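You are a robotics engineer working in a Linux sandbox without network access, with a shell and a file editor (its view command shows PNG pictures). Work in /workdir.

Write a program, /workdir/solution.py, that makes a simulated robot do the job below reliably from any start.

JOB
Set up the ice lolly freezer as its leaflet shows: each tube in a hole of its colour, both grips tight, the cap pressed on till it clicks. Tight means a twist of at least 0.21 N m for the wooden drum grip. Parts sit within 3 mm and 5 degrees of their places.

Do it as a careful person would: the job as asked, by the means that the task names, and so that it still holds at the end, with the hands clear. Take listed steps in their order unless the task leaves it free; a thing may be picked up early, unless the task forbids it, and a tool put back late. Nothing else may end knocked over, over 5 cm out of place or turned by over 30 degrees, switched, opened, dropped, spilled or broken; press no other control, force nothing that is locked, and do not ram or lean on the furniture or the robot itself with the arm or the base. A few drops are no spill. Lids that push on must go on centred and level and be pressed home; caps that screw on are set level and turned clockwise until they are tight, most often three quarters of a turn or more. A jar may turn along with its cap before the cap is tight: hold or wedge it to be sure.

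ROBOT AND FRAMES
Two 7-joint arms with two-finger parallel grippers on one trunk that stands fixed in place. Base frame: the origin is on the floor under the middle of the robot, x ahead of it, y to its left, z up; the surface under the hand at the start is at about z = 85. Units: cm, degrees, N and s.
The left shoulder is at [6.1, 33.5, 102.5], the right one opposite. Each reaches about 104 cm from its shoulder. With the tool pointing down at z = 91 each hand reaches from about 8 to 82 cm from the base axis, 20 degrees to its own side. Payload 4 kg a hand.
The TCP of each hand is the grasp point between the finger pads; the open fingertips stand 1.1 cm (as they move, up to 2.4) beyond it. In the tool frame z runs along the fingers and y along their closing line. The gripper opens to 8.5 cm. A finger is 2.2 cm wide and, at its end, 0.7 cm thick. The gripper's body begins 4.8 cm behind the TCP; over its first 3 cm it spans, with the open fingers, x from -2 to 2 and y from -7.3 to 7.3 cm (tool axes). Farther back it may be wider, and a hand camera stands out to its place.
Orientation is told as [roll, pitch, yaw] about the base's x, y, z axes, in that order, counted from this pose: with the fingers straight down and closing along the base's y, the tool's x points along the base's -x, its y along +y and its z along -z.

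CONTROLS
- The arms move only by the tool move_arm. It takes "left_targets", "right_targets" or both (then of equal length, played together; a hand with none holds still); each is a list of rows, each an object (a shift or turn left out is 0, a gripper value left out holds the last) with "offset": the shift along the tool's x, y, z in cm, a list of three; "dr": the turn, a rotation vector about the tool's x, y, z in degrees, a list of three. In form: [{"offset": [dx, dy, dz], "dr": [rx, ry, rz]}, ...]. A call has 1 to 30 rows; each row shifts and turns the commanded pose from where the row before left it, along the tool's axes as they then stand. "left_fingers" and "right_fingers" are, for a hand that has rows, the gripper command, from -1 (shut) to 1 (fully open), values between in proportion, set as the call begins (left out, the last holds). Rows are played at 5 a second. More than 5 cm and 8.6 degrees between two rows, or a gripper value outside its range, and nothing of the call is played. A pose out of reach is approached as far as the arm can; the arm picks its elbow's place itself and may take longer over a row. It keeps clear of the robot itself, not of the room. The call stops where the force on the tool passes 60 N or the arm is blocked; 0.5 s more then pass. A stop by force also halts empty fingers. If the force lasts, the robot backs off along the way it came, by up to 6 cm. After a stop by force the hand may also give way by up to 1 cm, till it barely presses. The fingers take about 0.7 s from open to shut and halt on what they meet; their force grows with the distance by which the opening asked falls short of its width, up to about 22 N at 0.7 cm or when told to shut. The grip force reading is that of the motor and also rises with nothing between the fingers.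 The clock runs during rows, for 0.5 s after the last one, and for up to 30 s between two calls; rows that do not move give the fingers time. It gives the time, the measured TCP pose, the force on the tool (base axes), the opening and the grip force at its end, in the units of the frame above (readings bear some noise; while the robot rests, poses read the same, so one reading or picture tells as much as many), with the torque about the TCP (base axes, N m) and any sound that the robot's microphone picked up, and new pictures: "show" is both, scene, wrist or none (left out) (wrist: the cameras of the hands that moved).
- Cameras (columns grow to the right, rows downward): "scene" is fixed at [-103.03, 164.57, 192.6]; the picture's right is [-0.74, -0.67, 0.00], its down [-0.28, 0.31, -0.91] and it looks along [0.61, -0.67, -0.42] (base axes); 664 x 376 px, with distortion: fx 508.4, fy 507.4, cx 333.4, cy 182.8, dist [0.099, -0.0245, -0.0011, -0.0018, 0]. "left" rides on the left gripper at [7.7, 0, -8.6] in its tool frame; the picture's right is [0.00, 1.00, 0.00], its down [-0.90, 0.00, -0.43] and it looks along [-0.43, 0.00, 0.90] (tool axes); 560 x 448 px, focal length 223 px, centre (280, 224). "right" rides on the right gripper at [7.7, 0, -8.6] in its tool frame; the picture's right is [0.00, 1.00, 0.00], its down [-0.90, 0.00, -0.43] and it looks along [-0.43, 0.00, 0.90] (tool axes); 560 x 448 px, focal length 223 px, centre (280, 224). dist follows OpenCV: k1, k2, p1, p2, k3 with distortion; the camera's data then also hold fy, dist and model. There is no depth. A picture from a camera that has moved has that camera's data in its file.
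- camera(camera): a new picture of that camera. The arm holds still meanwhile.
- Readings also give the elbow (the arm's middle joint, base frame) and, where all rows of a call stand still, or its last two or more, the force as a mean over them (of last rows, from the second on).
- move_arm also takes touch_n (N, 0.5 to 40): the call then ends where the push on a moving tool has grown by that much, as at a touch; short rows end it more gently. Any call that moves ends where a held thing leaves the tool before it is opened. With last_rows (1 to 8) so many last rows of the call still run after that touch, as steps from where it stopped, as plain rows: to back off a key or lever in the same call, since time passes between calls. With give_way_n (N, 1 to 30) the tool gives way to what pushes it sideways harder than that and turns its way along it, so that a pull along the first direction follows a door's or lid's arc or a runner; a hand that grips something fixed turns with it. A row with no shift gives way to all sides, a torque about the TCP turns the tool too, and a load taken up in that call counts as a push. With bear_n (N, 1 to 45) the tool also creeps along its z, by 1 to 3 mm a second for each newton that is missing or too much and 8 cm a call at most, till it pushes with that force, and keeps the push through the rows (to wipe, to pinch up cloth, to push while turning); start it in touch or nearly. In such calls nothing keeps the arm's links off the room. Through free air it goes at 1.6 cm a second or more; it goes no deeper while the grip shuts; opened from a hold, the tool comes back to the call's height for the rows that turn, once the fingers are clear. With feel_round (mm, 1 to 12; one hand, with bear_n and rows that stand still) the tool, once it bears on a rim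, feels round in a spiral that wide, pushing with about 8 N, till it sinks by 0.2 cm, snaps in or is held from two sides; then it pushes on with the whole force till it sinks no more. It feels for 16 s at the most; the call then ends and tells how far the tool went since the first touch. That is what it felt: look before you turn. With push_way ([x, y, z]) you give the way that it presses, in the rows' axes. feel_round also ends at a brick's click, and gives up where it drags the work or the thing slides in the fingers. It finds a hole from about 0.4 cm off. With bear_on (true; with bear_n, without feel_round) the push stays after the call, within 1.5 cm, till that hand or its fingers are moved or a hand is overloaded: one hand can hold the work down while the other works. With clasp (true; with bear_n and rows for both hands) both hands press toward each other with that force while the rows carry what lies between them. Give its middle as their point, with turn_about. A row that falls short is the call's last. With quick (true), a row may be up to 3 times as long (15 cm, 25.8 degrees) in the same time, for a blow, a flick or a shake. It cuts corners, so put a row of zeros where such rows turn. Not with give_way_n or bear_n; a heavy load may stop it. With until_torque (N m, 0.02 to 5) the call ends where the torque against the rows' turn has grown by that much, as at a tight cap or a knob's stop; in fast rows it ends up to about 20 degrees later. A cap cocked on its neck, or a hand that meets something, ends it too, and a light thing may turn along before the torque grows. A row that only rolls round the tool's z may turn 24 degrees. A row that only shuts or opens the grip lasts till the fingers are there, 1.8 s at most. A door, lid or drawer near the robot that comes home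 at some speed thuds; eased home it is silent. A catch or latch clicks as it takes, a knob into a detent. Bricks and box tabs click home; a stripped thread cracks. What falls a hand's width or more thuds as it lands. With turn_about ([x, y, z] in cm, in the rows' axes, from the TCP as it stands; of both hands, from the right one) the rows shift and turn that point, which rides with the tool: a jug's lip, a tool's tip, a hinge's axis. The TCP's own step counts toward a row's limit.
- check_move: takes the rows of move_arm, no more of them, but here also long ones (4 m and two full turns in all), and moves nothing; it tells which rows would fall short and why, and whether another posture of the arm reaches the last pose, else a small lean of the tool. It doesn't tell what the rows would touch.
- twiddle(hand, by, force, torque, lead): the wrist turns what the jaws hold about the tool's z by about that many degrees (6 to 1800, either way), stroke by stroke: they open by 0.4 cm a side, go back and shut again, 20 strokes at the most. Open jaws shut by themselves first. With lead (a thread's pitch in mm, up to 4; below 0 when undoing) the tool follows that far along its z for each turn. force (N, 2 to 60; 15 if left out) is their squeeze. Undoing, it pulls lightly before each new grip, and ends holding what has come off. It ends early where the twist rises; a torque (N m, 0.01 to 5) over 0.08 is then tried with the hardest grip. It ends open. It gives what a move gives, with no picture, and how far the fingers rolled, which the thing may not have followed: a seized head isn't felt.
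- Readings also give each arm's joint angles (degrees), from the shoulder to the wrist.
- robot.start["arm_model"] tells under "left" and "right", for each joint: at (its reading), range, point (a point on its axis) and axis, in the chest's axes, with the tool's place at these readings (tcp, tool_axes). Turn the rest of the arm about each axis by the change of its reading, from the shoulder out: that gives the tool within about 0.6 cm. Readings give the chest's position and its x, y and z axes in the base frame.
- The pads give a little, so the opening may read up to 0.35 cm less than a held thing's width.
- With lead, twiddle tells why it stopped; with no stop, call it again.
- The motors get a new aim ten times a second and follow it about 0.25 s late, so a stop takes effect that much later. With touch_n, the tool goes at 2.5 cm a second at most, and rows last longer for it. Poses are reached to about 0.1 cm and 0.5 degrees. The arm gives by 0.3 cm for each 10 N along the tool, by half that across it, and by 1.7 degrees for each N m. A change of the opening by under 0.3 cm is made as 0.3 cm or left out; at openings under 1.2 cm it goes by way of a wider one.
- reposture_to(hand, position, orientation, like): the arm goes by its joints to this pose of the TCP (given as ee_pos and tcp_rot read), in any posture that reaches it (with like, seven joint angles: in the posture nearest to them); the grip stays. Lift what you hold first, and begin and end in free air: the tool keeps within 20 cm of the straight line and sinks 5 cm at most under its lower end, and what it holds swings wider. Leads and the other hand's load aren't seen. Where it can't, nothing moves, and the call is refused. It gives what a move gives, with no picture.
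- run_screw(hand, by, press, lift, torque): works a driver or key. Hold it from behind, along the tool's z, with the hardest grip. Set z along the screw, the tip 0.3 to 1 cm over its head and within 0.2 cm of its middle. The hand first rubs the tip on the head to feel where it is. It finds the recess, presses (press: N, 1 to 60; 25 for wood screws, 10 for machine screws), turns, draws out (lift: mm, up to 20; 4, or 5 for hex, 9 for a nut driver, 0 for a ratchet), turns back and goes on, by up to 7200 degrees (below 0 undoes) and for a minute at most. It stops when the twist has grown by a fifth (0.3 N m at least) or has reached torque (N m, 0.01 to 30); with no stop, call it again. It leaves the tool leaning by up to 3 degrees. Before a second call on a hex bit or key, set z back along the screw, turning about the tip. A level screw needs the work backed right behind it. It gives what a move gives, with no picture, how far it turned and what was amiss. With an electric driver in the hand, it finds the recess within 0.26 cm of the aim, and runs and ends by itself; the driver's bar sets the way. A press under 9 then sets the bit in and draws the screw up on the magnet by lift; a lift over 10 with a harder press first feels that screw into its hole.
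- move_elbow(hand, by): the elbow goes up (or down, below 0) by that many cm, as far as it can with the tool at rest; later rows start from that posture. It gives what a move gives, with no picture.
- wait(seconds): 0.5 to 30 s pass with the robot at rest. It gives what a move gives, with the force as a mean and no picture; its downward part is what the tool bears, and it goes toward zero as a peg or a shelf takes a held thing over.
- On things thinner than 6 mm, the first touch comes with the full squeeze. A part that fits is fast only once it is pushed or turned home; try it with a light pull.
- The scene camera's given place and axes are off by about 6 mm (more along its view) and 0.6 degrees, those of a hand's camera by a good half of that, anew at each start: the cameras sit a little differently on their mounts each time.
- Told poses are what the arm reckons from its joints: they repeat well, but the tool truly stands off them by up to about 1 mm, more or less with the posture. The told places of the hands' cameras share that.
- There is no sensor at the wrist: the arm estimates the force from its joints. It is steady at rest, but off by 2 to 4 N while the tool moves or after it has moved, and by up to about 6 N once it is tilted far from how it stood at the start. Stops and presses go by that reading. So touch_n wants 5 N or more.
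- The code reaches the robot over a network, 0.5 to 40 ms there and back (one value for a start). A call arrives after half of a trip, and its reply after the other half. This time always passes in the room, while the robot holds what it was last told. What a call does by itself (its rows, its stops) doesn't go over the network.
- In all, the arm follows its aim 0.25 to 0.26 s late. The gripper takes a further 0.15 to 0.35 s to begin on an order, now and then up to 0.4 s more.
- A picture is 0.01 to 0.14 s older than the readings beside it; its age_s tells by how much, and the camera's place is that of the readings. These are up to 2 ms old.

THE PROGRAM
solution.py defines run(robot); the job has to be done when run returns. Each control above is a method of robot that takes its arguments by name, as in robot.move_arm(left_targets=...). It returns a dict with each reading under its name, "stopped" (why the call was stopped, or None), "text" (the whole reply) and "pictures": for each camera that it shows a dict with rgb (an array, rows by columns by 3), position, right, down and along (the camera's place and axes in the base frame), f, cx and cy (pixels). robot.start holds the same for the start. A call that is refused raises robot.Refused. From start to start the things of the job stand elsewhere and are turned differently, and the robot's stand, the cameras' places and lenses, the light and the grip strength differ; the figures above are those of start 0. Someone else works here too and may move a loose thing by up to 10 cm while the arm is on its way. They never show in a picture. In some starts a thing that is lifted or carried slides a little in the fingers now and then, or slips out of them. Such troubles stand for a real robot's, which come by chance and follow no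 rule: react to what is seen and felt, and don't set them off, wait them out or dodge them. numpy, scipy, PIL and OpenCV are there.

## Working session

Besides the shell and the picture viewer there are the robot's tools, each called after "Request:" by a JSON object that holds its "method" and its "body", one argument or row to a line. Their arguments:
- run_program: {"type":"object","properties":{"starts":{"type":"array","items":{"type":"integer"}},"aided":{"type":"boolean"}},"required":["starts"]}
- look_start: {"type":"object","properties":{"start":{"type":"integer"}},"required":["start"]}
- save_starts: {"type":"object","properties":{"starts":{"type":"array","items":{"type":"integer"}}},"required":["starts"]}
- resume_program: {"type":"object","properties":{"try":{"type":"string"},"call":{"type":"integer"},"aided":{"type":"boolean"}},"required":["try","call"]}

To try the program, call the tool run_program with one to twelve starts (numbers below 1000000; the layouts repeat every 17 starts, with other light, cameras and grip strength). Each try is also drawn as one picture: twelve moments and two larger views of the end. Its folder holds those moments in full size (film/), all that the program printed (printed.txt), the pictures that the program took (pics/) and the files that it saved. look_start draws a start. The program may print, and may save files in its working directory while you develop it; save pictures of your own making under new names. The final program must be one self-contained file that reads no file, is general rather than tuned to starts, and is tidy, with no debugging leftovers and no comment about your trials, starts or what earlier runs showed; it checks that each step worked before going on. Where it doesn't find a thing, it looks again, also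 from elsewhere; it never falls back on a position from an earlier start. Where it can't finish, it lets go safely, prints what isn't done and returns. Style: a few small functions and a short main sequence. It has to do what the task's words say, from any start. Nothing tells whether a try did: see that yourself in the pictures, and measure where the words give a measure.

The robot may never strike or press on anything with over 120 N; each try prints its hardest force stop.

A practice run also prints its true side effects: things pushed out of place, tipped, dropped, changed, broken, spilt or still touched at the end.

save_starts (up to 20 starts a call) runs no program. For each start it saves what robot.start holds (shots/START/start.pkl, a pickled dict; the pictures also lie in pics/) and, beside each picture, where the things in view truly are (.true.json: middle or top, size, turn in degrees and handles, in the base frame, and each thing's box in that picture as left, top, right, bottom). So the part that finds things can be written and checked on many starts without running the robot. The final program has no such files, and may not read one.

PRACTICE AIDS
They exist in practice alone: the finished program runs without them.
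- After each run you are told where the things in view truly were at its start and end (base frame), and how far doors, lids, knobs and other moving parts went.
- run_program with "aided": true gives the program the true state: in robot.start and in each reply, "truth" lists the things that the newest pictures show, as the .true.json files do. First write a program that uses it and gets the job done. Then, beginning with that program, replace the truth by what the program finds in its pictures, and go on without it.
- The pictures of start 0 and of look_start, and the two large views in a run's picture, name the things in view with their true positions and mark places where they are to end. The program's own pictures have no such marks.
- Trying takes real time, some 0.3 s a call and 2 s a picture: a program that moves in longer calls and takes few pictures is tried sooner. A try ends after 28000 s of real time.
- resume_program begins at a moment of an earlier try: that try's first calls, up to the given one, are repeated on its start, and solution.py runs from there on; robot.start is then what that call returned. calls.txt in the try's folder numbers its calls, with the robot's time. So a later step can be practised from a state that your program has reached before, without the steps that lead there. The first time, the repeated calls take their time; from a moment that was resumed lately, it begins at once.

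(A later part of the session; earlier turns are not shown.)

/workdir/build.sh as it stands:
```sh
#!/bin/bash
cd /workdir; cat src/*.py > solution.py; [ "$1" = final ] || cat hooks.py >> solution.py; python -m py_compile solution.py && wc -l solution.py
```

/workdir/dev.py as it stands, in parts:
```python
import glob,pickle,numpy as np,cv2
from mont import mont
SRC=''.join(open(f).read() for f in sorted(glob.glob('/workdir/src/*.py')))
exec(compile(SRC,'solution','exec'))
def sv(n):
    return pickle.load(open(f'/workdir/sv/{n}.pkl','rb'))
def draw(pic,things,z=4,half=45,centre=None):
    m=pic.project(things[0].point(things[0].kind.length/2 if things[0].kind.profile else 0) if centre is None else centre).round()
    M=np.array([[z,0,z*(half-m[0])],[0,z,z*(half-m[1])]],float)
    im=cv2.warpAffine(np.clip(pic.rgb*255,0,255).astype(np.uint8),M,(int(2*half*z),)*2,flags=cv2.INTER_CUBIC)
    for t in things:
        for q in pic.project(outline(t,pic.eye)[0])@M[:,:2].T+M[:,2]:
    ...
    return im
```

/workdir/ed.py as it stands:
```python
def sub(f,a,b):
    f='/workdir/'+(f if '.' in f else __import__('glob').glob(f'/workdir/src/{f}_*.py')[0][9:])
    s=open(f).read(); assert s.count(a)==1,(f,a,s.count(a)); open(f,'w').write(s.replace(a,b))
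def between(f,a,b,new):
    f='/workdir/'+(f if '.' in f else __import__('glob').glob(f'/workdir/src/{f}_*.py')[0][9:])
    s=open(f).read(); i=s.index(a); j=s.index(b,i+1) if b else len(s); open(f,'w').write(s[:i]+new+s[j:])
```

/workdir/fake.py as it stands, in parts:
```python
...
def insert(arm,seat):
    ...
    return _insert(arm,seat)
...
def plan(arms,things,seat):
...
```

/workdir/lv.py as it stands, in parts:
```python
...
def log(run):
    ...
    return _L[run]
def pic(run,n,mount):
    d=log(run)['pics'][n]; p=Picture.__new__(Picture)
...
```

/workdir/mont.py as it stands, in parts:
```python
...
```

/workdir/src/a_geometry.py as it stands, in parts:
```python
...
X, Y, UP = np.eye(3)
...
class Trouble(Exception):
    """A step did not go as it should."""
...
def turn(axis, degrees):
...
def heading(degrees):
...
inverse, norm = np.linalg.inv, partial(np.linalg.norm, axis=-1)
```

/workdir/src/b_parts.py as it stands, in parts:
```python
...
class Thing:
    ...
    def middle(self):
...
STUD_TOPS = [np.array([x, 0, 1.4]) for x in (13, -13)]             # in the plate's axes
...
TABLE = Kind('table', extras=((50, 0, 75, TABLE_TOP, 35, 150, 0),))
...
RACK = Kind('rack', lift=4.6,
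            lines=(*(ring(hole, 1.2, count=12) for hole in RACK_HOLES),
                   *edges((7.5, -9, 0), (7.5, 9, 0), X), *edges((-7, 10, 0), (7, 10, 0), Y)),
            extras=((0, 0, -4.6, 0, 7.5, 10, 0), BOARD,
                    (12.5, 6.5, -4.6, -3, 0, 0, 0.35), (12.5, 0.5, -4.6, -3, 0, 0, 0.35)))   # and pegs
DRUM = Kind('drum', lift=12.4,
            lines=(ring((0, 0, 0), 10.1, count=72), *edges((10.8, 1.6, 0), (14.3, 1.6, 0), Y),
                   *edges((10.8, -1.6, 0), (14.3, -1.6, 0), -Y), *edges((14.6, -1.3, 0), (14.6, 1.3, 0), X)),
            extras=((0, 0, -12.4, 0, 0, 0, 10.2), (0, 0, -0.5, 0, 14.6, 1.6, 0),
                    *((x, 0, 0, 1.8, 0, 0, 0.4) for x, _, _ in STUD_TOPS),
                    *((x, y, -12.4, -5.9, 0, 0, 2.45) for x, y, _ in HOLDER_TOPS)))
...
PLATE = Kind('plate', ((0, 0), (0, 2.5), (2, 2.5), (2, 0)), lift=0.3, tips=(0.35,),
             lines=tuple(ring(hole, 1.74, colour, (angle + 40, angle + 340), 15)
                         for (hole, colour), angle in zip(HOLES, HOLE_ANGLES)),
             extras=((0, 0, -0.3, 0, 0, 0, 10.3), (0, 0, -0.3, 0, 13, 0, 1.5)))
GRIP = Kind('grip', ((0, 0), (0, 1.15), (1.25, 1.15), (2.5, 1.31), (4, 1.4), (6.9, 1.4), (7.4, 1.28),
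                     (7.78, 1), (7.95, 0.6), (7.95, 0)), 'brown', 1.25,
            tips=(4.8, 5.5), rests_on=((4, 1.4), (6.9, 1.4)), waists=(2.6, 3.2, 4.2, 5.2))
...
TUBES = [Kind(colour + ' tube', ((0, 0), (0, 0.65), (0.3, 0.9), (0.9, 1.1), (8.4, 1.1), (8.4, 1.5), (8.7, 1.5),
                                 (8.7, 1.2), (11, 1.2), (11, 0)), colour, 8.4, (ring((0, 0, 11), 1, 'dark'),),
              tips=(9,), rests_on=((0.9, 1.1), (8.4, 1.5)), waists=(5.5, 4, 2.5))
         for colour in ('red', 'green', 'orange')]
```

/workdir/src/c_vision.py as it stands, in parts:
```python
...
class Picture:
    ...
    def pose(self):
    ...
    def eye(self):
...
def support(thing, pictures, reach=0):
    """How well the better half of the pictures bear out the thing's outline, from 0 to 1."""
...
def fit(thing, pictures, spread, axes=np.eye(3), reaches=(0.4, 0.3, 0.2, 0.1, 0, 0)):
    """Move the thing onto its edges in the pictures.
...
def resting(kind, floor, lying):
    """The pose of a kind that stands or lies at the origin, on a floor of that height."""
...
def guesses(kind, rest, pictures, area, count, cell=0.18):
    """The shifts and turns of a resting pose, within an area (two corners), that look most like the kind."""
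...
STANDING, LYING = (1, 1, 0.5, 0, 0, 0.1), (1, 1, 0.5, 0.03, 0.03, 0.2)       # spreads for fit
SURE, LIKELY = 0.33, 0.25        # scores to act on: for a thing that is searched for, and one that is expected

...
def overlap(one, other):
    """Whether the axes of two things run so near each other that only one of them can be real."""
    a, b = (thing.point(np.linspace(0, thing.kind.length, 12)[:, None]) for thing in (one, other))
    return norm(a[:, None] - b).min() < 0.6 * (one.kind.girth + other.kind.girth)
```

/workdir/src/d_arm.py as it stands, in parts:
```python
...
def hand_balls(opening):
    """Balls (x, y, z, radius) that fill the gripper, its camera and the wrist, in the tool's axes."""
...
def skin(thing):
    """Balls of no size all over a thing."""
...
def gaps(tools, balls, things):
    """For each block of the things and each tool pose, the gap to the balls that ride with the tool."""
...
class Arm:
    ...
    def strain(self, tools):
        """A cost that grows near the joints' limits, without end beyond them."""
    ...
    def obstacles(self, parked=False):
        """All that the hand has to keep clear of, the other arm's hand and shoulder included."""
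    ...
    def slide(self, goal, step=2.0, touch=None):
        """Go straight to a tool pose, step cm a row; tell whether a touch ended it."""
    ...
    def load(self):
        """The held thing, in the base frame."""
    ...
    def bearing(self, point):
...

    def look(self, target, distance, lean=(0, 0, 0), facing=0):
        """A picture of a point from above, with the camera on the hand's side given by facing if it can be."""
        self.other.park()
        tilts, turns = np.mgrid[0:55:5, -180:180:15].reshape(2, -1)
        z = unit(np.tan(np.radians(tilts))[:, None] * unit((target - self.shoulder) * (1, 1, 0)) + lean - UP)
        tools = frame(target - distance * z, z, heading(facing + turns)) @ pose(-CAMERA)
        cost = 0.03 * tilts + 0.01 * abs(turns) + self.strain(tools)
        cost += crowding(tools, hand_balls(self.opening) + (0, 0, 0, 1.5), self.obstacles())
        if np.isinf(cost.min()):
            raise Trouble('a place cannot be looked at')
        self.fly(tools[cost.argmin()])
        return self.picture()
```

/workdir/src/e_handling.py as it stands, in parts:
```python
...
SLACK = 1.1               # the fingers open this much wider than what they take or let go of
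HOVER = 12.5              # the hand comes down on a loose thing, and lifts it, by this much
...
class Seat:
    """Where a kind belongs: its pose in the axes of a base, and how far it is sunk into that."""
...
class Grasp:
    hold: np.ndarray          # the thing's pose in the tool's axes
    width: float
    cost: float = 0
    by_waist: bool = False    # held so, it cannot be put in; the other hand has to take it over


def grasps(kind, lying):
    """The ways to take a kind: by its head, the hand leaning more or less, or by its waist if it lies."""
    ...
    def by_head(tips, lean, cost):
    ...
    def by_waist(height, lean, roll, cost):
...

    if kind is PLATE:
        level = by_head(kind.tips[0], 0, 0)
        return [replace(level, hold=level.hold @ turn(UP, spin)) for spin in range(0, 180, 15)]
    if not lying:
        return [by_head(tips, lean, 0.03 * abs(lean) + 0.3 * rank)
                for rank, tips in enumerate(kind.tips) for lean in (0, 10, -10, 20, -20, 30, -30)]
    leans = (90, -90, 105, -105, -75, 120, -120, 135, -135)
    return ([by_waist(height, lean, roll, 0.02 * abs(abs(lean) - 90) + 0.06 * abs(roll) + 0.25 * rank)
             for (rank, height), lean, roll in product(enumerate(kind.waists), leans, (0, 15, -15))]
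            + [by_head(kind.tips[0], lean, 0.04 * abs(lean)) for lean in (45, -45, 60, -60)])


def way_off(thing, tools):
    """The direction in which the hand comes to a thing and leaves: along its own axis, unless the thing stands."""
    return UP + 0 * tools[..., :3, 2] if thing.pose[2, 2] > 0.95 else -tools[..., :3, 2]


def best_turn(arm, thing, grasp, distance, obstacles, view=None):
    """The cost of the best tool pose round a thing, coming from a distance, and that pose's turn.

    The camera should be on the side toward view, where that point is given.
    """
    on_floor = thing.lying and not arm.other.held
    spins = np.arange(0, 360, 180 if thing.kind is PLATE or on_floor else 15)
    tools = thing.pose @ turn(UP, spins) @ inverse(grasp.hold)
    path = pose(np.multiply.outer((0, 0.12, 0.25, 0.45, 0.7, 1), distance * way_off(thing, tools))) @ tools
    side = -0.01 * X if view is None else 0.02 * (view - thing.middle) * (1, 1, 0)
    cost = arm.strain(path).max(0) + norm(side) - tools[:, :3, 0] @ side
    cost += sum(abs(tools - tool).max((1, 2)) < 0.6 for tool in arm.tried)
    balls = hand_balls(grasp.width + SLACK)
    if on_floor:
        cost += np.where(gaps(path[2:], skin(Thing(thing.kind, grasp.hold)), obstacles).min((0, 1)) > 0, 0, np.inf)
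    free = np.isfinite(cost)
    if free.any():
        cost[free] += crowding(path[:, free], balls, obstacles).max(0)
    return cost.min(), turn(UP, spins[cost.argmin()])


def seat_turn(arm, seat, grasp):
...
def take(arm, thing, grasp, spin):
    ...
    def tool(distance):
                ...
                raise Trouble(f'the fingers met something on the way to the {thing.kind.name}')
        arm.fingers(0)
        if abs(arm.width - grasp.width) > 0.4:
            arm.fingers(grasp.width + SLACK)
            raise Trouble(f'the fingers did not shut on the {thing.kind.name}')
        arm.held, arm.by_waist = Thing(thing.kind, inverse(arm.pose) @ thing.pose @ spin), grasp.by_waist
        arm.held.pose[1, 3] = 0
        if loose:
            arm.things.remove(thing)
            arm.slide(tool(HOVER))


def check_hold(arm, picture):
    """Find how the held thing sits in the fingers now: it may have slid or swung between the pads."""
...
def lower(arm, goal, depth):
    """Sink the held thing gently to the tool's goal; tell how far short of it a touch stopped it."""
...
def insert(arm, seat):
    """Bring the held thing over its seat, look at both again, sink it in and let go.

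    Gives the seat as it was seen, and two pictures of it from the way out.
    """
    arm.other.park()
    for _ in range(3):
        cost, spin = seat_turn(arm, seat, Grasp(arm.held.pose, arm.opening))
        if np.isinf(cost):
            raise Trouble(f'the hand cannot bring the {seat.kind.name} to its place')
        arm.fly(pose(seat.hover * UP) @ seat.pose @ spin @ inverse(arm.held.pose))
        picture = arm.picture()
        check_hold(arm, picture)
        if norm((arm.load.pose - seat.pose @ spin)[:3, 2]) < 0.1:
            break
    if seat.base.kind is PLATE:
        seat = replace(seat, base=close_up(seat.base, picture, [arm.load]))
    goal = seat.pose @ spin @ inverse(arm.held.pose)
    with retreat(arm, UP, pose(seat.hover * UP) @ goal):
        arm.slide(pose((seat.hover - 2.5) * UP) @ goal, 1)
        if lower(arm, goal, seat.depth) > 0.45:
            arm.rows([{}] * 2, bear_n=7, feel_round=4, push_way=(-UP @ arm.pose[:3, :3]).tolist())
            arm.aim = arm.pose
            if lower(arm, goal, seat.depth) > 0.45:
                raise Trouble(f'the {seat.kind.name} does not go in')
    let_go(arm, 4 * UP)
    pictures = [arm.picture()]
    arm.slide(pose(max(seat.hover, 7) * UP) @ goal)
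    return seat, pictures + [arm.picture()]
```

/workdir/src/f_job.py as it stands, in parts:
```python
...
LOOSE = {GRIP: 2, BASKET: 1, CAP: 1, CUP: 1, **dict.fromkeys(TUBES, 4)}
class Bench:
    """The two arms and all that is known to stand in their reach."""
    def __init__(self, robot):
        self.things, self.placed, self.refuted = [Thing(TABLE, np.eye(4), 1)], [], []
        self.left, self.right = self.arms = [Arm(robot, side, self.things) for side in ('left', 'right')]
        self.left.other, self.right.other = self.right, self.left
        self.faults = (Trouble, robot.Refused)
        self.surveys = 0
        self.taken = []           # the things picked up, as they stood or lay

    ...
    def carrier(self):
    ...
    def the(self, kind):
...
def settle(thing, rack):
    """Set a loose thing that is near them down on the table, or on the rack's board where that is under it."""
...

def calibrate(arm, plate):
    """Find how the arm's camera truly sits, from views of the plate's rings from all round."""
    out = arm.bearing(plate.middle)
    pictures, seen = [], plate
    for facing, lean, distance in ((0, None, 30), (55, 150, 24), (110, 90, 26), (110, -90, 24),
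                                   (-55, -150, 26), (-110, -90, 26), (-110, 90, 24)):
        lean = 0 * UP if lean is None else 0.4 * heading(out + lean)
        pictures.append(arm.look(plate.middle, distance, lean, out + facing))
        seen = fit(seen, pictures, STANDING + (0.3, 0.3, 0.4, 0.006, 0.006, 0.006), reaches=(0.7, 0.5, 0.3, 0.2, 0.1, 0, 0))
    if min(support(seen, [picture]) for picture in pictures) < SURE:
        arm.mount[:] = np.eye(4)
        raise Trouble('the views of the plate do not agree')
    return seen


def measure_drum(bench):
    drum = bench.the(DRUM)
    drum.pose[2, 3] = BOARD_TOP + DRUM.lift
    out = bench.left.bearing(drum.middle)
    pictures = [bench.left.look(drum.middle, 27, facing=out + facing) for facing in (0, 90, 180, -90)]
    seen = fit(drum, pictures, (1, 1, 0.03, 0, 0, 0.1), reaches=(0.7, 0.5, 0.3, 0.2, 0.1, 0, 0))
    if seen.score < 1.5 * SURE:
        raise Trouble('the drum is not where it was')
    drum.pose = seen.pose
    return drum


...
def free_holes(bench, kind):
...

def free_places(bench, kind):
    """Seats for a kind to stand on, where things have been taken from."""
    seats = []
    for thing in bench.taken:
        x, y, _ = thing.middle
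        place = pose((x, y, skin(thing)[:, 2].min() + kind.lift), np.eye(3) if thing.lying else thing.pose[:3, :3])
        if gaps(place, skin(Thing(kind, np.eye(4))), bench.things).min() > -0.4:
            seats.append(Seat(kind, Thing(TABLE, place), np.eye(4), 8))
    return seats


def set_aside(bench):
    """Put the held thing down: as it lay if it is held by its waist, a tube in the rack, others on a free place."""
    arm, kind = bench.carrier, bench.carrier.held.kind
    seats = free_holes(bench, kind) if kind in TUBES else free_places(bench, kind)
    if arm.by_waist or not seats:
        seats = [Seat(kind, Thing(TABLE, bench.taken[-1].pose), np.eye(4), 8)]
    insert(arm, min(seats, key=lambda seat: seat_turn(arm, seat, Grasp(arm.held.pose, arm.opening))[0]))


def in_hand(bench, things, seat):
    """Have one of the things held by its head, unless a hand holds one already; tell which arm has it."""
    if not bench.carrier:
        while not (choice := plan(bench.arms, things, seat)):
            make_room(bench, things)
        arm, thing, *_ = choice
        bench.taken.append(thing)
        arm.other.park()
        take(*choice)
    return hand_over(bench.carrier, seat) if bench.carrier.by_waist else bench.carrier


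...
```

View /workdir/v/a.png

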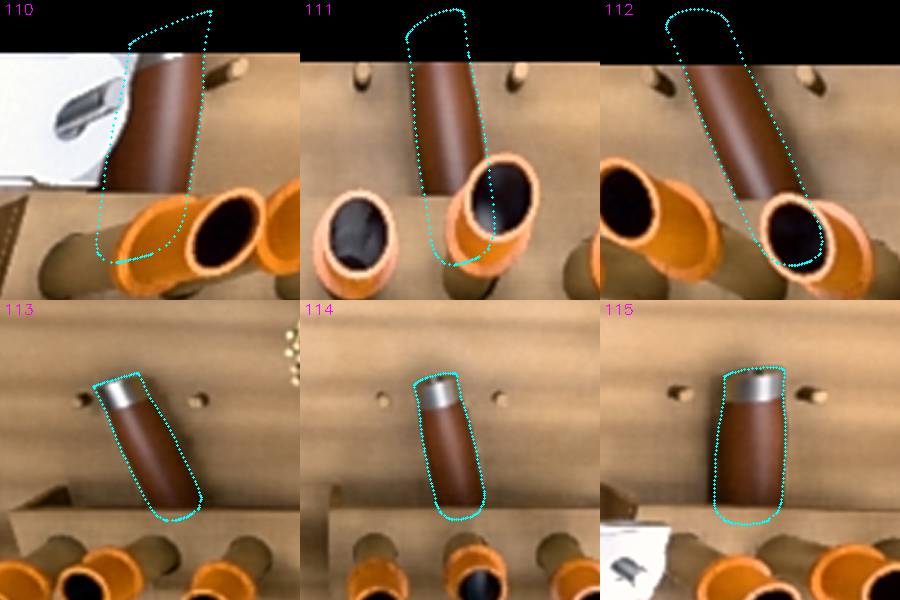

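```bash
cd /workdir && export OMP_NUM_THREADS=1; cat > t18.py <<'E'
from lv import *
import dev
np.set_printoptions(precision=2,suppress=True,linewidth=200)
r='020_start57'
K={k.name:k for k in [*LOOSE, DRUM, PLATE, RACK, TABLE]}
st=pickle.load(open(f'runs/{r}/steps.pkl','rb'))[4]
class R:
    start=pickle.load(open('shots/0/start.pkl','rb')); Refused=Trouble
b=Bench(R); b.things[:]=[Thing(K[k],p.copy(),s,u) for k,p,s,u in st['things'] if s]; b.placed[:]=[t for t in b.things if t.kind in (PLATE,DRUM)]
for a in b.arms: a.pose=a.aim=a.home
thing=Thing(GRIP,pickle.load(open('g57.pkl','rb')),0.4); settle(thing,b.the(RACK)); b.things.append(thing)
print([(t.kind.name,t.middle.round(1).tolist()) for t in b.things if t.kind not in TUBES])
def _hold(h): return f"{np.degrees(np.arctan2(h[0,2],-h[2,2])):.0f} {h[:3,3]}"
arm=b.right
ob=[o for o in arm.obstacles() if o is not thing]; names=[t.kind.name+str(i) for t in ob for i,_ in enumerate(t.kind.blocks)]; out=[]
for grasp in grasps(GRIP,True):
  for spin in (0,180):
    tools = thing.pose @ turn(UP, np.array([spin])) @ inverse(grasp.hold)
    path = pose(np.multiply.outer((0, 0.12, 0.25, 0.45, 0.7, 1), HOVER * way_off(thing, tools))) @ tools
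    g=gaps(path,hand_balls(grasp.width+SLACK),ob).min((1,2)); s=arm.strain(path).max(); gl=gaps(path[2:], skin(Thing(thing.kind, grasp.hold)), ob).min((1,2))
    if np.isfinite(s+grasp.cost): out.append((min(g.min()-0.2,gl.min()),f"{_hold(grasp.hold)} spin {spin} z {tools[0,:3,2]} strain {s:.1f} hand {g.min():.2f} {names[g.argmin()]} load {gl.min():.2f} {names[gl.argmin()]}"))
for o in sorted(out)[::-1][:10]: print(o[1])
seat=Seat(GRIP,b.the(PLATE),pose(STUD_TOPS[0]-0.9*UP),0.9)
c=plan(b.arms,[thing],seat); print(c and (c[0].side,_hold(c[2].hold)))
E
python t18.py
```

```text
[('table', [0.0, 0.0, 0.0]), ('drum', [40.5, 8.1, 98.1]), ('plate', [40.5, 8.0, 99.7]), ('cap', [28.7, 30.1, 86.6]), ('basket', [28.7, 40.1, 89.6]), ('cup', [49.3, -28.9, 89.0]), ('rack', [33.1, -20.1, 90.4]), ('grip', [40.6, 21.0, 103.2]), ('grip', [43.0, -16.9, 87.2])]
-120 [ 3.64  0.   -0.34] spin 0 z [-0.47 -0.13 -0.87] strain 0.3 hand 0.50 rack3 load 0.00 rack0
-105 [4.06 0.   0.47] spin 0 z [-0.24 -0.06 -0.97] strain 0.0 hand 0.46 rack0 load -0.35 orange tube2
-105 [2.51 0.   0.88] spin 0 z [-0.24 -0.06 -0.97] strain 0.0 hand -0.07 rack3 load -0.35 orange tube2
-105 [3.09 0.   0.73] spin 0 z [-0.24 -0.06 -0.97] strain 0.0 hand -0.03 rack3 load -0.35 orange tube2
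-105 [2.51 0.   1.48] spin 0 z [-0.18 -0.3  -0.94] strain 0.0 hand 0.25 rack2 load -0.35 orange tube2
105 [-2.51  0.    1.48] spin 180 z [-0.18 -0.3  -0.94] strain 0.1 hand 0.25 rack2 load -0.35 orange tube2
-105 [2.51 0.   1.48] spin 0 z [-0.31  0.18 -0.94] strain 0.0 hand -0.17 rack3 load -0.24 orange tube2
-120 [ 4.5   0.   -0.84] spin 0 z [-0.47 -0.13 -0.87] strain 0.2 hand -0.36 rack0 load 0.00 rack0
-105 [5.02 0.   0.21] spin 0 z [-0.24 -0.06 -0.97] strain 0.0 hand -0.40 rack0 load -0.35 orange tube2
90 [-2.6   0.    1.87] spin 180 z [-0.06  0.25 -0.97] strain 0.3 hand -0.22 rack3 load -0.90 orange tube2
None
```

```bash
cd /workdir && export OMP_NUM_THREADS=1; cat > t19.py <<'E'
from lv import *
np.set_printoptions(precision=2,suppress=True,linewidth=200)
r='020_start57'
L=log(r)['pics']; st=pickle.load(open(f'runs/{r}/steps.pkl','rb')); m=st[2]['arms'][1][0].copy()
true=Thing(GRIP,pickle.load(open('g57.pkl','rb')))
for a,b in ((320,440),(640,767),(767,904),(904,1038)):
    idx=[i for i,p in enumerate(L) if p['side']=='right' and a<p['time']<b][:6]
    P=[pic(r,n,m) for n in idx]
    g=fit(true,P,LYING); print(idx,g.middle,round(g.score,2),np.array([support(g,[p]) for p in P]))
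    G=guesses(GRIP,resting(GRIP,85.8,True),P,[(10,-55),(68,24)],40)
    for i,t in enumerate(G):
        if norm((t.middle-true.middle)[:2])<4:
            fl=replace(t,pose=pose(t.middle) @ turn(UP, 180) @ pose(-t.middle) @ t.pose)
            print('   guess',i,t.middle,t.pose[:3,2],[(round(support(s,P,0.3),2),round(fit(s,P,LYING).score,2),fit(s,P,LYING).middle-s.middle) for s in (t,fl)])
E
python t19.py
```

```text
[53, 54, 55, 56, 57, 58] [ 43.06 -16.84  87.28] 0.38 [0.22 0.19 0.24 0.34 0.47 0.34]
   guess 6 [ 43.3  -16.84  87.2 ] [-0.96 -0.27  0.  ] [(np.float64(0.45), np.float64(0.38), array([-0.22,  0.01,  0.08])), (np.float64(0.1), np.float64(0.08), array([-0.09,  0.05,  0.07]))]
[78, 79, 80, 81, 82, 83] [ 42.98 -16.88  87.27] 0.38 [0.   0.   0.   0.35 0.4  0.34]
   guess 1 [ 43.3  -16.84  87.2 ] [-0.96 -0.27  0.  ] [(np.float64(0.4), np.float64(0.37), array([-0.3 , -0.04,  0.08])), (np.float64(0.05), np.float64(0.05), array([-0.1 ,  0.01,  0.09]))]
   guess 12 [ 41.68 -17.2   87.2 ] [0.98 0.19 0.  ] [(np.float64(0.07), np.float64(0.06), array([0.04, 0.01, 0.07])), (np.float64(0.2), np.float64(0.18), array([-0.04, -0.04,  0.17]))]
[94, 95, 96, 97, 98, 99] [ 42.99 -16.86  87.33] 0.34 [0.   0.   0.   0.3  0.36 0.32]
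   guess 2 [ 43.48 -16.84  87.2 ] [-0.96 -0.27  0.  ] [(np.float64(0.37), np.float64(0.34), array([0.07, 0.13, 0.13])), (np.float64(0.06), np.float64(0.05), array([0.12, 0.16, 0.15]))]
   guess 7 [ 41.68 -17.2   87.2 ] [0.98 0.19 0.  ] [(np.float64(0.07), np.float64(0.06), array([-0.01, -0.03,  0.1 ])), (np.float64(0.27), np.float64(0.27), array([-0.02, -0.02,  0.21]))]
[110, 111, 112, 113, 114, 115] [ 42.98 -16.86  87.29] 0.4 [0.17 0.12 0.16 0.37 0.47 0.34]
   guess 4 [ 43.3  -16.84  87.2 ] [-0.96 -0.27  0.  ] [(np.float64(0.43), np.float64(0.39), array([-0.29, -0.01,  0.09])), (np.float64(0.06), np.float64(0.06), array([-0.13,  0.02,  0.08]))]
```

```bash
cd /workdir && export OMP_NUM_THREADS=1; cp -r src src_020; cat > e21.py <<'E'
from ed import *
sub('c',"np.linspace(0, thing.kind.length, 12)[:, None]) for thing in (one, other))","np.linspace(1, thing.kind.length - 1, 12)[:, None]) for thing in (one, other))")
sub('e',"""    by_waist: bool = False    # held so, it cannot be put in; the other hand has to take it over
""","""    by_waist: bool = False    # held so, it cannot be put in; the other hand has to take it over
    drag: float = 0           # it is first drawn this far along its axis, out from under something
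""")
between('e',"    return ([by_waist(height, lean, roll, 0.02","def way_off","""    waists = [by_waist(height, lean, roll, 0.02 * abs(abs(lean) - 90) + 0.06 * abs(roll) + 0.25 * rank)
              for (rank, height), lean, roll in product(enumerate(kind.waists), leans, (0, 15, -15))]
    return (waists + [by_head(kind.tips[0], lean, 0.04 * abs(lean)) for lean in (45, -45, 60, -60)]
            + [replace(grasp, cost=grasp.cost + 4, drag=drag) for grasp, drag in product(waists, (-3.5, 3.5))])


""")
between('e',"    if on_floor:\n        cost +=","    free = np.isfinite","""    if on_floor:
        way_out = pose(grasp.drag * thing.pose[:3, 2]) @ path[2:]
        cost += np.where(gaps(way_out, skin(Thing(thing.kind, grasp.hold)), obstacles).min((0, 1)) > 0, 0, np.inf)
        path = np.concatenate([path, way_out]) if grasp.drag else path
""")
sub('e',"""            arm.things.remove(thing)
""","""            arm.things.remove(thing)
            if grasp.drag:
                thing.pose = thing.pose @ pose(grasp.drag * UP)
                arm.slide(tool(1.5), 0.3, touch=10)
""")
sub('e',"        if lower(arm, goal, seat.depth) > 0.45:\n            arm.rows","        if lower(arm, goal, seat.depth) > 0.45 and seat.base.kind is not TABLE:\n            arm.rows")
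between('f',"def calibrate","def measure_drum",'''def calibrate(arm, plate):
    """Find how the arm's camera truly sits, from views of the plate's rings from all round and from aside."""
    out = arm.bearing(plate.middle)
    aside = 20 * np.sign(48 - norm((plate.middle - arm.shoulder)[:2])) * heading(out)
    views = [(0, 30, 0, 0), (0, 24, 0.4 * heading(out + 150), 55), (0, 26, 0.4 * heading(out + 90), 110),
             (0, 24, 0.4 * heading(out - 90), 110), (aside, 30, 0, 90), (0, 26, 0.4 * heading(out - 150), -55),
             (0, 26, 0.4 * heading(out - 90), -110), (0, 24, 0.4 * heading(out + 90), -110), (aside, 30, 0, -90)]
    pictures, seen = [], plate
    for offset, distance, lean, facing in views:
        pictures.append(arm.look(plate.middle + offset, distance, lean, out + facing))
        seen = fit(seen, pictures, STANDING + MOUNT, reaches=FROM_AFAR)
    if min(support(seen, [picture]) for picture in pictures) < SURE:
        arm.mount[:] = np.eye(4)
        raise Trouble('the views of the plate do not agree')
    return fit(seen, pictures, STANDING + MOUNT)


''')
sub('f',"reaches=(0.7, 0.5, 0.3, 0.2, 0.1, 0, 0))\n    if seen.score < 1.5","reaches=FROM_AFAR)\n    if seen.score < 1.5")
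sub('c',"""SURE, LIKELY = ""","""MOUNT = (0.3, 0.3, 0.4, 0.006, 0.006, 0.006)
FROM_AFAR = (0.7, 0.5, 0.3, 0.2, 0.1, 0, 0)       # reaches for a fit that starts far off
SURE, LIKELY = """)
sub('d',"def look(self, target, distance, lean=(0, 0, 0), facing=0)","def look(self, target, distance, lean=0, facing=0)")
between('f',"def free_places","def in_hand",'''def free_places(bench, kind):
    """Seats for a kind to stand on, where things have been taken from."""
    seats = []
    for thing in bench.taken:
        x, y, _ = thing.middle
        place = pose((x, y, skin(thing)[:, 2].min() + kind.lift), np.eye(3) if thing.lying else thing.pose[:3, :3])
        if gaps(place, skin(Thing(kind, np.eye(4))), bench.things).min() > -0.4:
            seats.append(Seat(kind, Thing(TABLE, place), np.eye(4), HOVER))
    return seats


def set_aside(bench):
    """Put the held thing down: a tube in the rack; else on a free place; else, or if held by its waist, as it lay."""
    arm, kind = bench.carrier, bench.carrier.held.kind
    choices = [] if arm.by_waist else [free_holes(bench, kind) if kind in TUBES else [], free_places(bench, kind)]
    for seats in filter(None, choices + [[Seat(kind, Thing(TABLE, bench.taken[-1].pose), np.eye(4), HOVER)]]):
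        with suppress(Trouble):
            insert(arm, min(seats, key=lambda seat: seat_turn(arm, seat, Grasp(arm.held.pose, arm.opening))[0]))
        if not arm.held:
            return
    raise Trouble(f'the {kind.name} cannot be put down')


''')
sub('f',"self.faults = (Trouble, robot.Refused)","self.faults = (Trouble, robot.Refused, ValueError)")
E
python e21.py && ./build.sh && python t18.py | tail -1; cat t6.sh; cat dev.py | head -20
```

```text
1402 solution.py
('right', '-105 [4.06 0.   0.47]')
export OMP_NUM_THREADS=1; (python t6.py 018_start43 018_start35 018_start36 018_start38 > o1 & python t6.py 018_start41 018_start44 017_start37 017_start39 > o2; wait); cat o1 o2
import glob,pickle,numpy as np,cv2
from mont import mont
SRC=''.join(open(f).read() for f in sorted(glob.glob('/workdir/src/*.py')))
exec(compile(SRC,'solution','exec'))
def sv(n):
    return pickle.load(open(f'/workdir/sv/{n}.pkl','rb'))
def draw(pic,things,z=4,half=45,centre=None):
    m=pic.project(things[0].point(things[0].kind.length/2 if things[0].kind.profile else 0) if centre is None else centre).round()
    M=np.array([[z,0,z*(half-m[0])],[0,z,z*(half-m[1])]],float)
    im=cv2.warpAffine(np.clip(pic.rgb*255,0,255).astype(np.uint8),M,(int(2*half*z),)*2,flags=cv2.INTER_CUBIC)
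    for t in things:
        for q in pic.project(outline(t,pic.eye)[0])@M[:,:2].T+M[:,2]:
            if np.all(abs(q)<5000): cv2.circle(im,tuple(q.round().astype(int).tolist()),1 if z>2.5 else 0,(0,255,255),-1)
    return im
```

```bash
cd /workdir && export OMP_NUM_THREADS=1; (timeout 560 python fake.py 0 1 2 3 4 5 6 7 8 > f1.txt 2>&1 & timeout 560 python fake.py 9 10 11 12 13 14 15 16 > f2.txt 2>&1; wait); cat f1.txt f2.txt | cut -c1-260; cat t6.py
```

```text
The freezer is set up.
0 l l r:gri~-90/0.5 l:gri0/0.4 l l:cap0/0.6 l l l l l l l l l l l r:ora~90/0.5 l:ora0/0.1 r cpu 19 calls 376 travel 721
The freezer is set up.
1 l l r:gri~-75/0.6 l:gri0/0.3 l:bas~60/0.1 l l l l l>1.2 l l l l l l l r:ora~-90/0.7 l:ora0/0.1 l cpu 15 calls 362 travel 720
The freezer is set up.
2 l r:gri~90/0.7 l:gri0/0.4 r:gri~-90/0.7 l:gri0/0.4 l r l l l l l l r:gre~90/0.8 l:gre0/0.1 r:gre~-120/0.9 l:gre~0/0.1 l l r r r cpu 22 calls 401 travel 790
The freezer is set up.
3 l r:gri~90/0.6 l:gri0/0.4 r:gri~-90/0.6 l:gri0/0.4 l:bas~90/0.3 r:bas20/0.0 l l l l l l l l l l l l l r cpu 20 calls 386 travel 735
The freezer is set up.
4 l r:gri~-90/0.5 l:gri0/0.4 r:gri~-90/0.7 l:gri0/0.4 l l l l l>1.2 l l l l r:gre~-90/0.7 l:gre0/0.1 l l l r l cpu 20 calls 388 travel 764
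The freezer is set up.
5 l r:gri~-90/0.5 l:gri0/0.4 r(RACK) r:gri~90/0.8 l:gri-30/1.9 l l l l l>1.2 l l l l l l l l r r cpu 26 calls 394 travel 773
The freezer is set up.
6 l r:gri~-90/0.5 l:gri0/0.4 r:gri~90/0.6 l:gri0/0.4 l l:cap0/0.5 r r r r r l l r l l r r r cpu 21 calls 382 travel 731
The freezer is set up.
7 l l r:gri~90/0.6 l:gri0/0.4 l l l l l>1.2 l l l l r:gre~90/0.7 l:gre0/0.1 l l l r:ora~-90/0.6 l:ora0/0.1 r cpu 20 calls 388 travel 743
The freezer is set up.
8 l r:gri~-75/0.9 l:gri0/0.7 r:gri~-90/0.5 l:gri0/0.4 l l:cap0/0.5 l l l l l l r r l l r r:ora~-90/0.6 l:ora0/0.1 r cpu 23 calls 387 travel 751
The freezer is set up.
9 l r:gri~120/0.5 l:gri~0/0.1 r:gri~105/1.3 l:gri0/0.2 l l l l l>1.2 l>1.2 l l l l l l l r:ora~90/0.6 l:ora0/0.1 l cpu 18 calls 388 travel 748
The freezer is set up.
10 l r:gri~-90/1.1 l:gri0/0.4 r:gri~-105/1.0 l:gri0/0.7 l l l l l>1.2 r:red~105/0.6 l:red20/0.0 l l l r l l l r l cpu 24 calls 389 travel 769
The freezer is set up.
11 l r:gri~-90/0.5 l:gri0/0.4 r:gri~-75/1.0 l:gri0/0.3 l l l l l>1.2 l l l l r:gre~90/0.6 l:gre0/0.1 l l l l l cpu 20 calls 389 travel 763
The freezer is set up.
12 l r:gri~-75/0.5 l:gri0/0.3 r:gri~105/0.5 l:gri-30/1.2 l l:cap0/0.6 l l l>1.2 l l l r:gre~90/0.6 l:gre0/0.1 r:gre~-90/0.6 l:gre0/0.1 l l l l l cpu 19 calls 399 travel 780
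The freezer is set up.
13 l r:gri~-90/0.9 l:gri0/0.4 r:gri~105/0.8 l:gri0/0.2 l l r l r:red~90/1.1 l:red20/0.0 r:red~-75/0.7 l:red20/0.1 l l l r l l l r r cpu 24 calls 401 travel 786
The freezer is set up.
14 l r:gri~90/0.6 l:gri0/0.4 r:gri~105/0.7 l:gri0/0.2 l l l l l l:red30/0.0 l l l l l l l r:ora~90/0.5 l:ora0/0.1 l cpu 15 calls 369 travel 722
The freezer is set up.
15 l r:gri~90/0.6 l:gri0/0.4 r:gri~-90/3.2 l:gri0/0.3 l l l [1.5 grip] l l l l l l l l l l l r cpu 20 calls 379 travel 727
The freezer is set up.
16 l r:gri~-90/0.5 l:gri0/0.4 r:gri~-75/0.7 l:gri0/0.7 l l l l l>1.2 l>1.2 l l l l l l l l l cpu 17 calls 377 travel 736
"""scores of true things and phantoms in the logged second-look surveys"""
from lv import *
import glob
K={k.name:k for k in [*LOOSE, DRUM, PLATE, RACK, TABLE]}
import dev
for run in sys.argv[1:]:
    st=pickle.load(open(f'runs/{run}/steps.pkl','rb'))
    t0,t1=st[1]['time'],st[2]['time']; pics=log(run)['pics']; res=[]
    for i,(side,half) in enumerate((('left',(24,78)),('right',(-55,24)))):
        ns=[n for n,p in enumerate(pics) if t0<p['time']<=t1 and p['side']==side][-6:]
        P=[pic(run,n,st[2]['arms'][i][0]) for n in ns]
        res+=find(LOOSE,P,[(10,half[0]),(68,half[1])],list(product((TABLE_TOP,BOARD_TOP),(False,True)))+[(RACK_TOP,True),(PLATE_TOP,True)],least=0.22)
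    out=[]
    for kinds,name in (([GRIP],'grip'),([BASKET],'bas'),([CAP],'cap'),([CUP],'cup'),(TUBES,'tube')):
        good,bad=[],[]
        for k in kinds:
            s=sorted([t.score for t in res if t.kind is k])[::-1]; good+=(s+[0]*4)[:LOOSE[k]]; bad+=s[LOOSE[k]:]
        out.append(f"{name} {min(good):.2f}/{max(bad,default=0):.2f}")
    print(run[-2:],*out,'weak',sum(t.score<0.33 for t in res),flush=True)
```

```bash
cd /workdir && cat o1 o2; echo; timeout 570 bash t6.sh
```

```text
59 [-0.1  -0.02 -0.04] [-0.28 -0.35  0.68] 0.36 0.41 | [-0.15  0.02 -0.02] [-0.19  0.21 -0.25] 0.44 0.58 plate 0.78 [0.58 0.71 0.78 0.65 0.6  0.59 0.78 0.65 0.   0.   0.   0.76 0.85]
46 [0.03 0.51 0.22] [-0.16  0.37 -0.17] 0.35 0.56 | [0.06 0.55 0.23] [-0.07  0.19  0.03] 0.36 0.59 plate 0.79 [0.76 0.8  0.77 0.72 0.77 0.74 0.77 0.82 0.   0.   0.   0.   0.79]
48 [ 0.02 -0.2  -0.13] [ 0.14 -0.07 -0.06] 0.44 0.52 | [-0.03 -0.17 -0.13] [0.2  0.01 0.03] 0.43 0.52 plate 0.79 [0.73 0.83 0.79 0.71 0.76 0.68 0.78 0.   0.   0.   0.   0.75 0.81]
49 [ 0.17  0.42 -0.43] [ 0.02  0.03 -0.45] 0.35 0.44 | [ 0.2   0.43 -0.44] [ 0.02 -0.16 -0.16] 0.37 0.50 plate 0.78 [0.68 0.83 0.69 0.66 0.69 0.63 0.8  0.   0.   0.   0.   0.   0.8 ]
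50 [ 0.29 -0.29 -0.43] [ 0.05 -0.13 -0.13] 0.37 0.56 | [ 0.24 -0.28 -0.42] [ 0.08 -0.11  0.04] 0.38 0.57 plate 0.76 [0.74 0.76 0.77 0.71 0.72 0.75 0.75 0.75 0.   0.   0.   0.   0.  ]
57 [0.06 0.14 0.22] [-0.42  0.24 -0.17] 0.44 0.53 | [0.11 0.14 0.22] [-0.42  0.04  0.  ] 0.50 0.58 plate 0.83 [0.82 0.85 0.82 0.79 0.8  0.75 0.78 0.77 0.   0.   0.   0.78 0.87]
58 [ 0.11 -0.18 -0.55] [0.07 0.18 0.7 ] 0.38 0.47 | [ 0.13 -0.17 -0.56] [0.08 0.38 0.18] 0.47 0.57 plate 0.80 [0.78 0.82 0.77 0.7  0.74 0.73 0.84 0.76 0.   0.   0.   0.   0.8 ]
60 [-0.05  0.1   0.56] [-0.27 -0.    0.03] 0.36 0.53 | [-0.03  0.1   0.56] [-0.27 -0.13  0.2 ] 0.40 0.58 plate 0.77 [0.76 0.79 0.75 0.7  0.73 0.71 0.79 0.76 0.   0.   0.   0.   0.  ]
43 [-0.14 -0.03  0.53] [-0.08 -0.03 -0.26] 0.48 0.57 | [-0.11 -0.03  0.52] [-0.08 -0.01 -0.43] 0.53 0.61 plate 0.80 [0.75 0.79 0.79 0.78 0.8  0.76 0.78 0.81 0.   0.   0.   0.   0.  ]

43 grip 0.35/0.23 bas 0.50/0.31 cap 0.84/0.00 cup 0.48/0.00 tube 0.50/0.31 weak 14
35 grip 0.57/0.00 bas 0.47/0.32 cap 0.80/0.00 cup 0.53/0.00 tube 0.46/0.35 weak 12
36 grip 0.51/0.32 bas 0.59/0.31 cap 0.79/0.00 cup 0.45/0.00 tube 0.48/0.30 weak 13
38 grip 0.55/0.32 bas 0.54/0.35 cap 0.82/0.00 cup 0.51/0.00 tube 0.46/0.26 weak 17
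41 grip 0.48/0.27 bas 0.56/0.34 cap 0.78/0.00 cup 0.46/0.00 tube 0.45/0.29 weak 13
44 grip 0.53/0.31 bas 0.51/0.38 cap 0.77/0.00 cup 0.46/0.00 tube 0.46/0.29 weak 16
37 grip 0.51/0.24 bas 0.51/0.33 cap 0.65/0.00 cup 0.37/0.00 tube 0.44/0.30 weak 15
39 grip 0.50/0.29 bas 0.41/0.37 cap 0.70/0.00 cup 0.51/0.00 tube 0.48/0.32 weak 14
```

```bash
cd /workdir && export OMP_NUM_THREADS=1; cp src/c_vision.py /tmp/c_new.py; cp src_020/c_vision.py src/c_vision.py; timeout 570 bash t6.sh; cp /tmp/c_new.py src/c_vision.py
```

```text
43 grip 0.35/0.24 bas 0.50/0.31 cap 0.84/0.00 cup 0.48/0.00 tube 0.50/0.31 weak 13
35 grip 0.57/0.00 bas 0.47/0.32 cap 0.80/0.00 cup 0.53/0.00 tube 0.46/0.35 weak 12
36 grip 0.51/0.32 bas 0.59/0.31 cap 0.79/0.00 cup 0.45/0.00 tube 0.48/0.30 weak 13
38 grip 0.55/0.32 bas 0.54/0.35 cap 0.82/0.00 cup 0.51/0.00 tube 0.46/0.26 weak 16
41 grip 0.48/0.25 bas 0.56/0.34 cap 0.78/0.00 cup 0.46/0.00 tube 0.45/0.29 weak 11
44 grip 0.53/0.31 bas 0.51/0.38 cap 0.77/0.00 cup 0.46/0.00 tube 0.46/0.29 weak 15
37 grip 0.51/0.24 bas 0.51/0.33 cap 0.65/0.00 cup 0.37/0.00 tube 0.44/0.30 weak 13
39 grip 0.50/0.27 bas 0.41/0.37 cap 0.70/0.00 cup 0.51/0.00 tube 0.48/0.32 weak 13
```

```bash
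cd /workdir && ./build.sh
```

```text
1402 solution.py
```

Request:
{"method": "run_program", "body": {
  "starts": [49,57,59,61,62,63,64,65,66]
}}

```text
start 49: the program ran to its end; ended at 1301 s after 706 calls; force stops 0; side effects: none; picture: runs/021_start49/film.png
truly, at the start (base frame, cm): ice lolly drum middle [44.9, 23.0, 92.9], turned -90.0 degrees; tube plate middle [50.5, 51.0, 86.9], turned -90.0 degrees; red lolly tube middle [48.6, 4.0, 91.3], turned -80.0 degrees; green lolly tube middle [38.0, 2.5, 91.3], turned -90.0 degrees; orange lolly tube middle [43.0, 2.5, 91.3], turned -90.0 degrees; orange lolly tube middle [43.0, -2.5, 91.3], turned -90.0 degrees; green lolly tube middle [38.0, -2.5, 91.3], turned -90.0 degrees; red lolly tube middle [50.4, -7.9, 91.3], turned -52.0 degrees; red lolly tube middle [43.9, -18.2, 90.5], turned -37.0 degrees; green lolly tube middle [38.0, -7.5, 91.3], turned -90.0 degrees; orange lolly tube middle [57.0, -14.3, 91.3], turned 138.0 degrees; orange lolly tube middle [43.0, -12.5, 91.3], turned -90.0 degrees; green lolly tube middle [38.0, -12.5, 91.3], turned -90.0 degrees; red lolly tube middle [37.2, -18.3, 90.5], turned 90.0 degrees; salt basket middle [33.7, 55.0, 89.6], turned -90.0 degrees; yellow stick cup middle [49.3, -15.3, 91.3], turned 91.0 degrees
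truly, at the end (base frame, cm): ice lolly drum middle [44.9, 23.0, 92.9], turned -90.0 degrees; tube plate middle [45.6, 22.9, 99.4], turned 90.0 degrees; red lolly tube middle [47.4, 15.9, 95.6], turned 73.0 degrees; green lolly tube middle [40.4, 17.8, 95.6], turned 72.0 degrees; orange lolly tube middle [52.5, 20.9, 95.6], turned -132.0 degrees; orange lolly tube middle [52.6, 24.7, 95.6], turned 179.0 degrees; green lolly tube middle [40.5, 28.0, 95.6], turned 68.0 degrees; red lolly tube middle [47.5, 29.8, 95.6], turned 6.0 degrees; red lolly tube middle [43.6, 15.9, 95.6], turned 24.0 degrees; green lolly tube middle [50.6, 17.7, 95.6], turned -173.0 degrees; orange lolly tube middle [38.6, 21.0, 95.6], turned 100.0 degrees; orange lolly tube middle [38.6, 24.8, 95.6], turned 120.0 degrees; green lolly tube middle [50.8, 28.0, 95.6], turned 73.0 degrees; red lolly tube middle [43.7, 30.0, 95.6], turned -160.0 degrees; salt basket middle [45.7, 22.9, 98.4], turned 23.0 degrees; yellow stick cup middle [36.7, 14.1, 95.7], turned -21.0 degrees
                                                                                                                                                                                                                                                                                                                                                                                                                                                                                                                                                                                                                                                                                                                                                                                                                                                                                                                                                                                                                                                                                                                                                                                                                                                                                                                                                                                    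                                                                                                                                                                                                                                                                                                                                                                                                                                                                                                                                                                                                                                                                                                                                                                                                                                                                                                                                                                                                                                                                                                                                                                                                    
END 1301.3

start 57: the program ran to its end; ended at 1800 s after 947 calls; force stops 0; side effects: none; picture: runs/021_start57/film.png
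truly, at the start (base frame, cm): ice lolly drum middle [39.9, 8.0, 92.9], turned -90.0 degrees; tube plate middle [45.5, 36.0, 86.9], turned -90.0 degrees; red lolly tube middle [42.7, -33.2, 90.5], turned 0.0 degrees; green lolly tube middle [33.0, -12.5, 91.3], turned -90.0 degrees; orange lolly tube middle [38.0, -12.5, 91.3], turned -90.0 degrees; orange lolly tube middle [38.0, -17.5, 91.3], turned -90.0 degrees; green lolly tube middle [33.0, -17.5, 91.3], turned -90.0 degrees; red lolly tube middle [28.0, -17.5, 91.3], turned -90.0 degrees; red lolly tube middle [28.0, -22.5, 91.3], turned -90.0 degrees; green lolly tube middle [33.0, -22.5, 91.3], turned -90.0 degrees; orange lolly tube middle [38.0, -22.5, 91.3], turned -90.0 degrees; orange lolly tube middle [37.9, -31.1, 91.3], turned -22.0 degrees; green lolly tube middle [33.0, -27.5, 91.3], turned -90.0 degrees; red lolly tube middle [28.2, -33.2, 90.5], turned -105.0 degrees; salt basket middle [28.7, 40.0, 89.6], turned -90.0 degrees; yellow stick cup middle [49.2, -28.7, 91.3], turned -13.0 degrees
truly, at the end (base frame, cm): ice lolly drum middle [38.6, 6.3, 92.9], turned -82.0 degrees; tube plate middle [39.3, 6.4, 99.4], turned 98.0 degrees; red lolly tube middle [38.5, -0.7, 95.6], turned 121.0 degrees; green lolly tube middle [33.5, 10.8, 95.6], turned 74.0 degrees; orange lolly tube middle [46.5, 5.4, 95.6], turned -125.0 degrees; orange lolly tube middle [46.1, 9.2, 95.6], turned -99.0 degrees; green lolly tube middle [45.2, 2.1, 95.6], turned 162.0 degrees; red lolly tube middle [36.5, 13.0, 95.6], turned -40.0 degrees; red lolly tube middle [42.2, -0.3, 95.6], turned 139.0 degrees; green lolly tube middle [43.7, 12.2, 95.6], turned 83.0 degrees; orange lolly tube middle [32.5, 3.7,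 95.6], turned 113.0 degrees; orange lolly tube middle [32.1, 7.5, 95.6], turned -83.0 degrees; green lolly tube middle [35.0, 0.6, 95.6], turned 168.0 degrees; red lolly tube middle [40.4, 13.7, 95.6], turned 120.0 degrees; salt basket middle [39.4, 6.4, 98.4], turned 48.0 degrees; yellow stick cup middle [31.8, -3.5, 95.7], turned -88.0 degrees
                                                                                                                                                                                                                                                                                                                                                                                                                                                                                                                                                                                                                                                                                                                                                                                                                                                                                                                                                                                                                                                                                                                                                                                                                                                                                                                                                                                                                                                                                                                                                                                                                                                                                                                                                                                                                                                                                                                                                                                                                                                                                                                                   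                                                                                                                                                                                                                                                                                                                                                                                                                                                     
END 1799.7

start 59: the program ran to its end; ended at 1332 s after 719 calls; force stops 0; side effects: none; picture: runs/021_start59/film.png
truly, at the start (base frame, cm): ice lolly drum middle [39.9, 8.0, 92.9], turned -90.0 degrees; tube plate middle [45.5, 36.0, 86.9], turned -90.0 degrees; red lolly tube middle [28.0, -12.5, 91.3], turned -90.0 degrees; green lolly tube middle [51.3, -26.2, 91.3], turned 59.0 degrees; orange lolly tube middle [38.0, -12.5, 91.3], turned -90.0 degrees; orange lolly tube middle [38.0, -17.5, 91.3], turned -90.0 degrees; green lolly tube middle [33.0, -17.5, 91.3], turned -90.0 degrees; red lolly tube middle [28.0, -17.5, 91.3], turned -90.0 degrees; red lolly tube middle [28.0, -22.5, 91.3], turned -90.0 degrees; green lolly tube middle [43.5, -18.4, 91.3], turned -124.0 degrees; orange lolly tube middle [33.3, -37.2, 86.3], turned 18.0 degrees; orange lolly tube middle [39.5, -33.2, 90.5], turned 178.0 degrees; green lolly tube middle [33.0, -27.5, 91.3], turned -90.0 degrees; red lolly tube middle [28.0, -27.5, 91.3], turned -90.0 degrees; salt basket middle [27.0, 47.6, 89.6], turned -178.0 degrees; yellow stick cup middle [44.8, -24.0, 91.3], turned 0.0 degrees
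truly, at the end (base frame, cm): ice lolly drum middle [39.9, 8.0, 92.9], turned -90.0 degrees; tube plate middle [40.6, 8.0, 99.4], turned 89.0 degrees; red lolly tube middle [42.3, 1.1, 95.6], turned 79.0 degrees; green lolly tube middle [35.5, 13.3, 95.6], turned -76.0 degrees; orange lolly tube middle [47.4, 6.1, 95.6], turned -151.0 degrees; orange lolly tube middle [47.6, 9.7, 95.6], turned -95.0 degrees; green lolly tube middle [45.5, 2.8, 95.6], turned -91.0 degrees; red lolly tube middle [42.5, 14.9, 95.6], turned -49.0 degrees; red lolly tube middle [38.9, 15.0, 95.6], turned 15.0 degrees; green lolly tube middle [45.6, 13.1, 95.6], turned 96.0 degrees; orange lolly tube middle [33.4, 6.1, 95.6], turned 164.0 degrees; orange lolly tube middle [33.4, 10.0, 95.6], turned 78.0 degrees; green lolly tube middle [35.4, 2.9, 95.6], turned 120.0 degrees; red lolly tube middle [38.7, 1.1, 95.6], turned -60.0 degrees; salt basket middle [40.7, 8.0, 98.4], turned 104.0 degrees; yellow stick cup middle [31.6, -0.7, 95.7], turned -121.0 degrees
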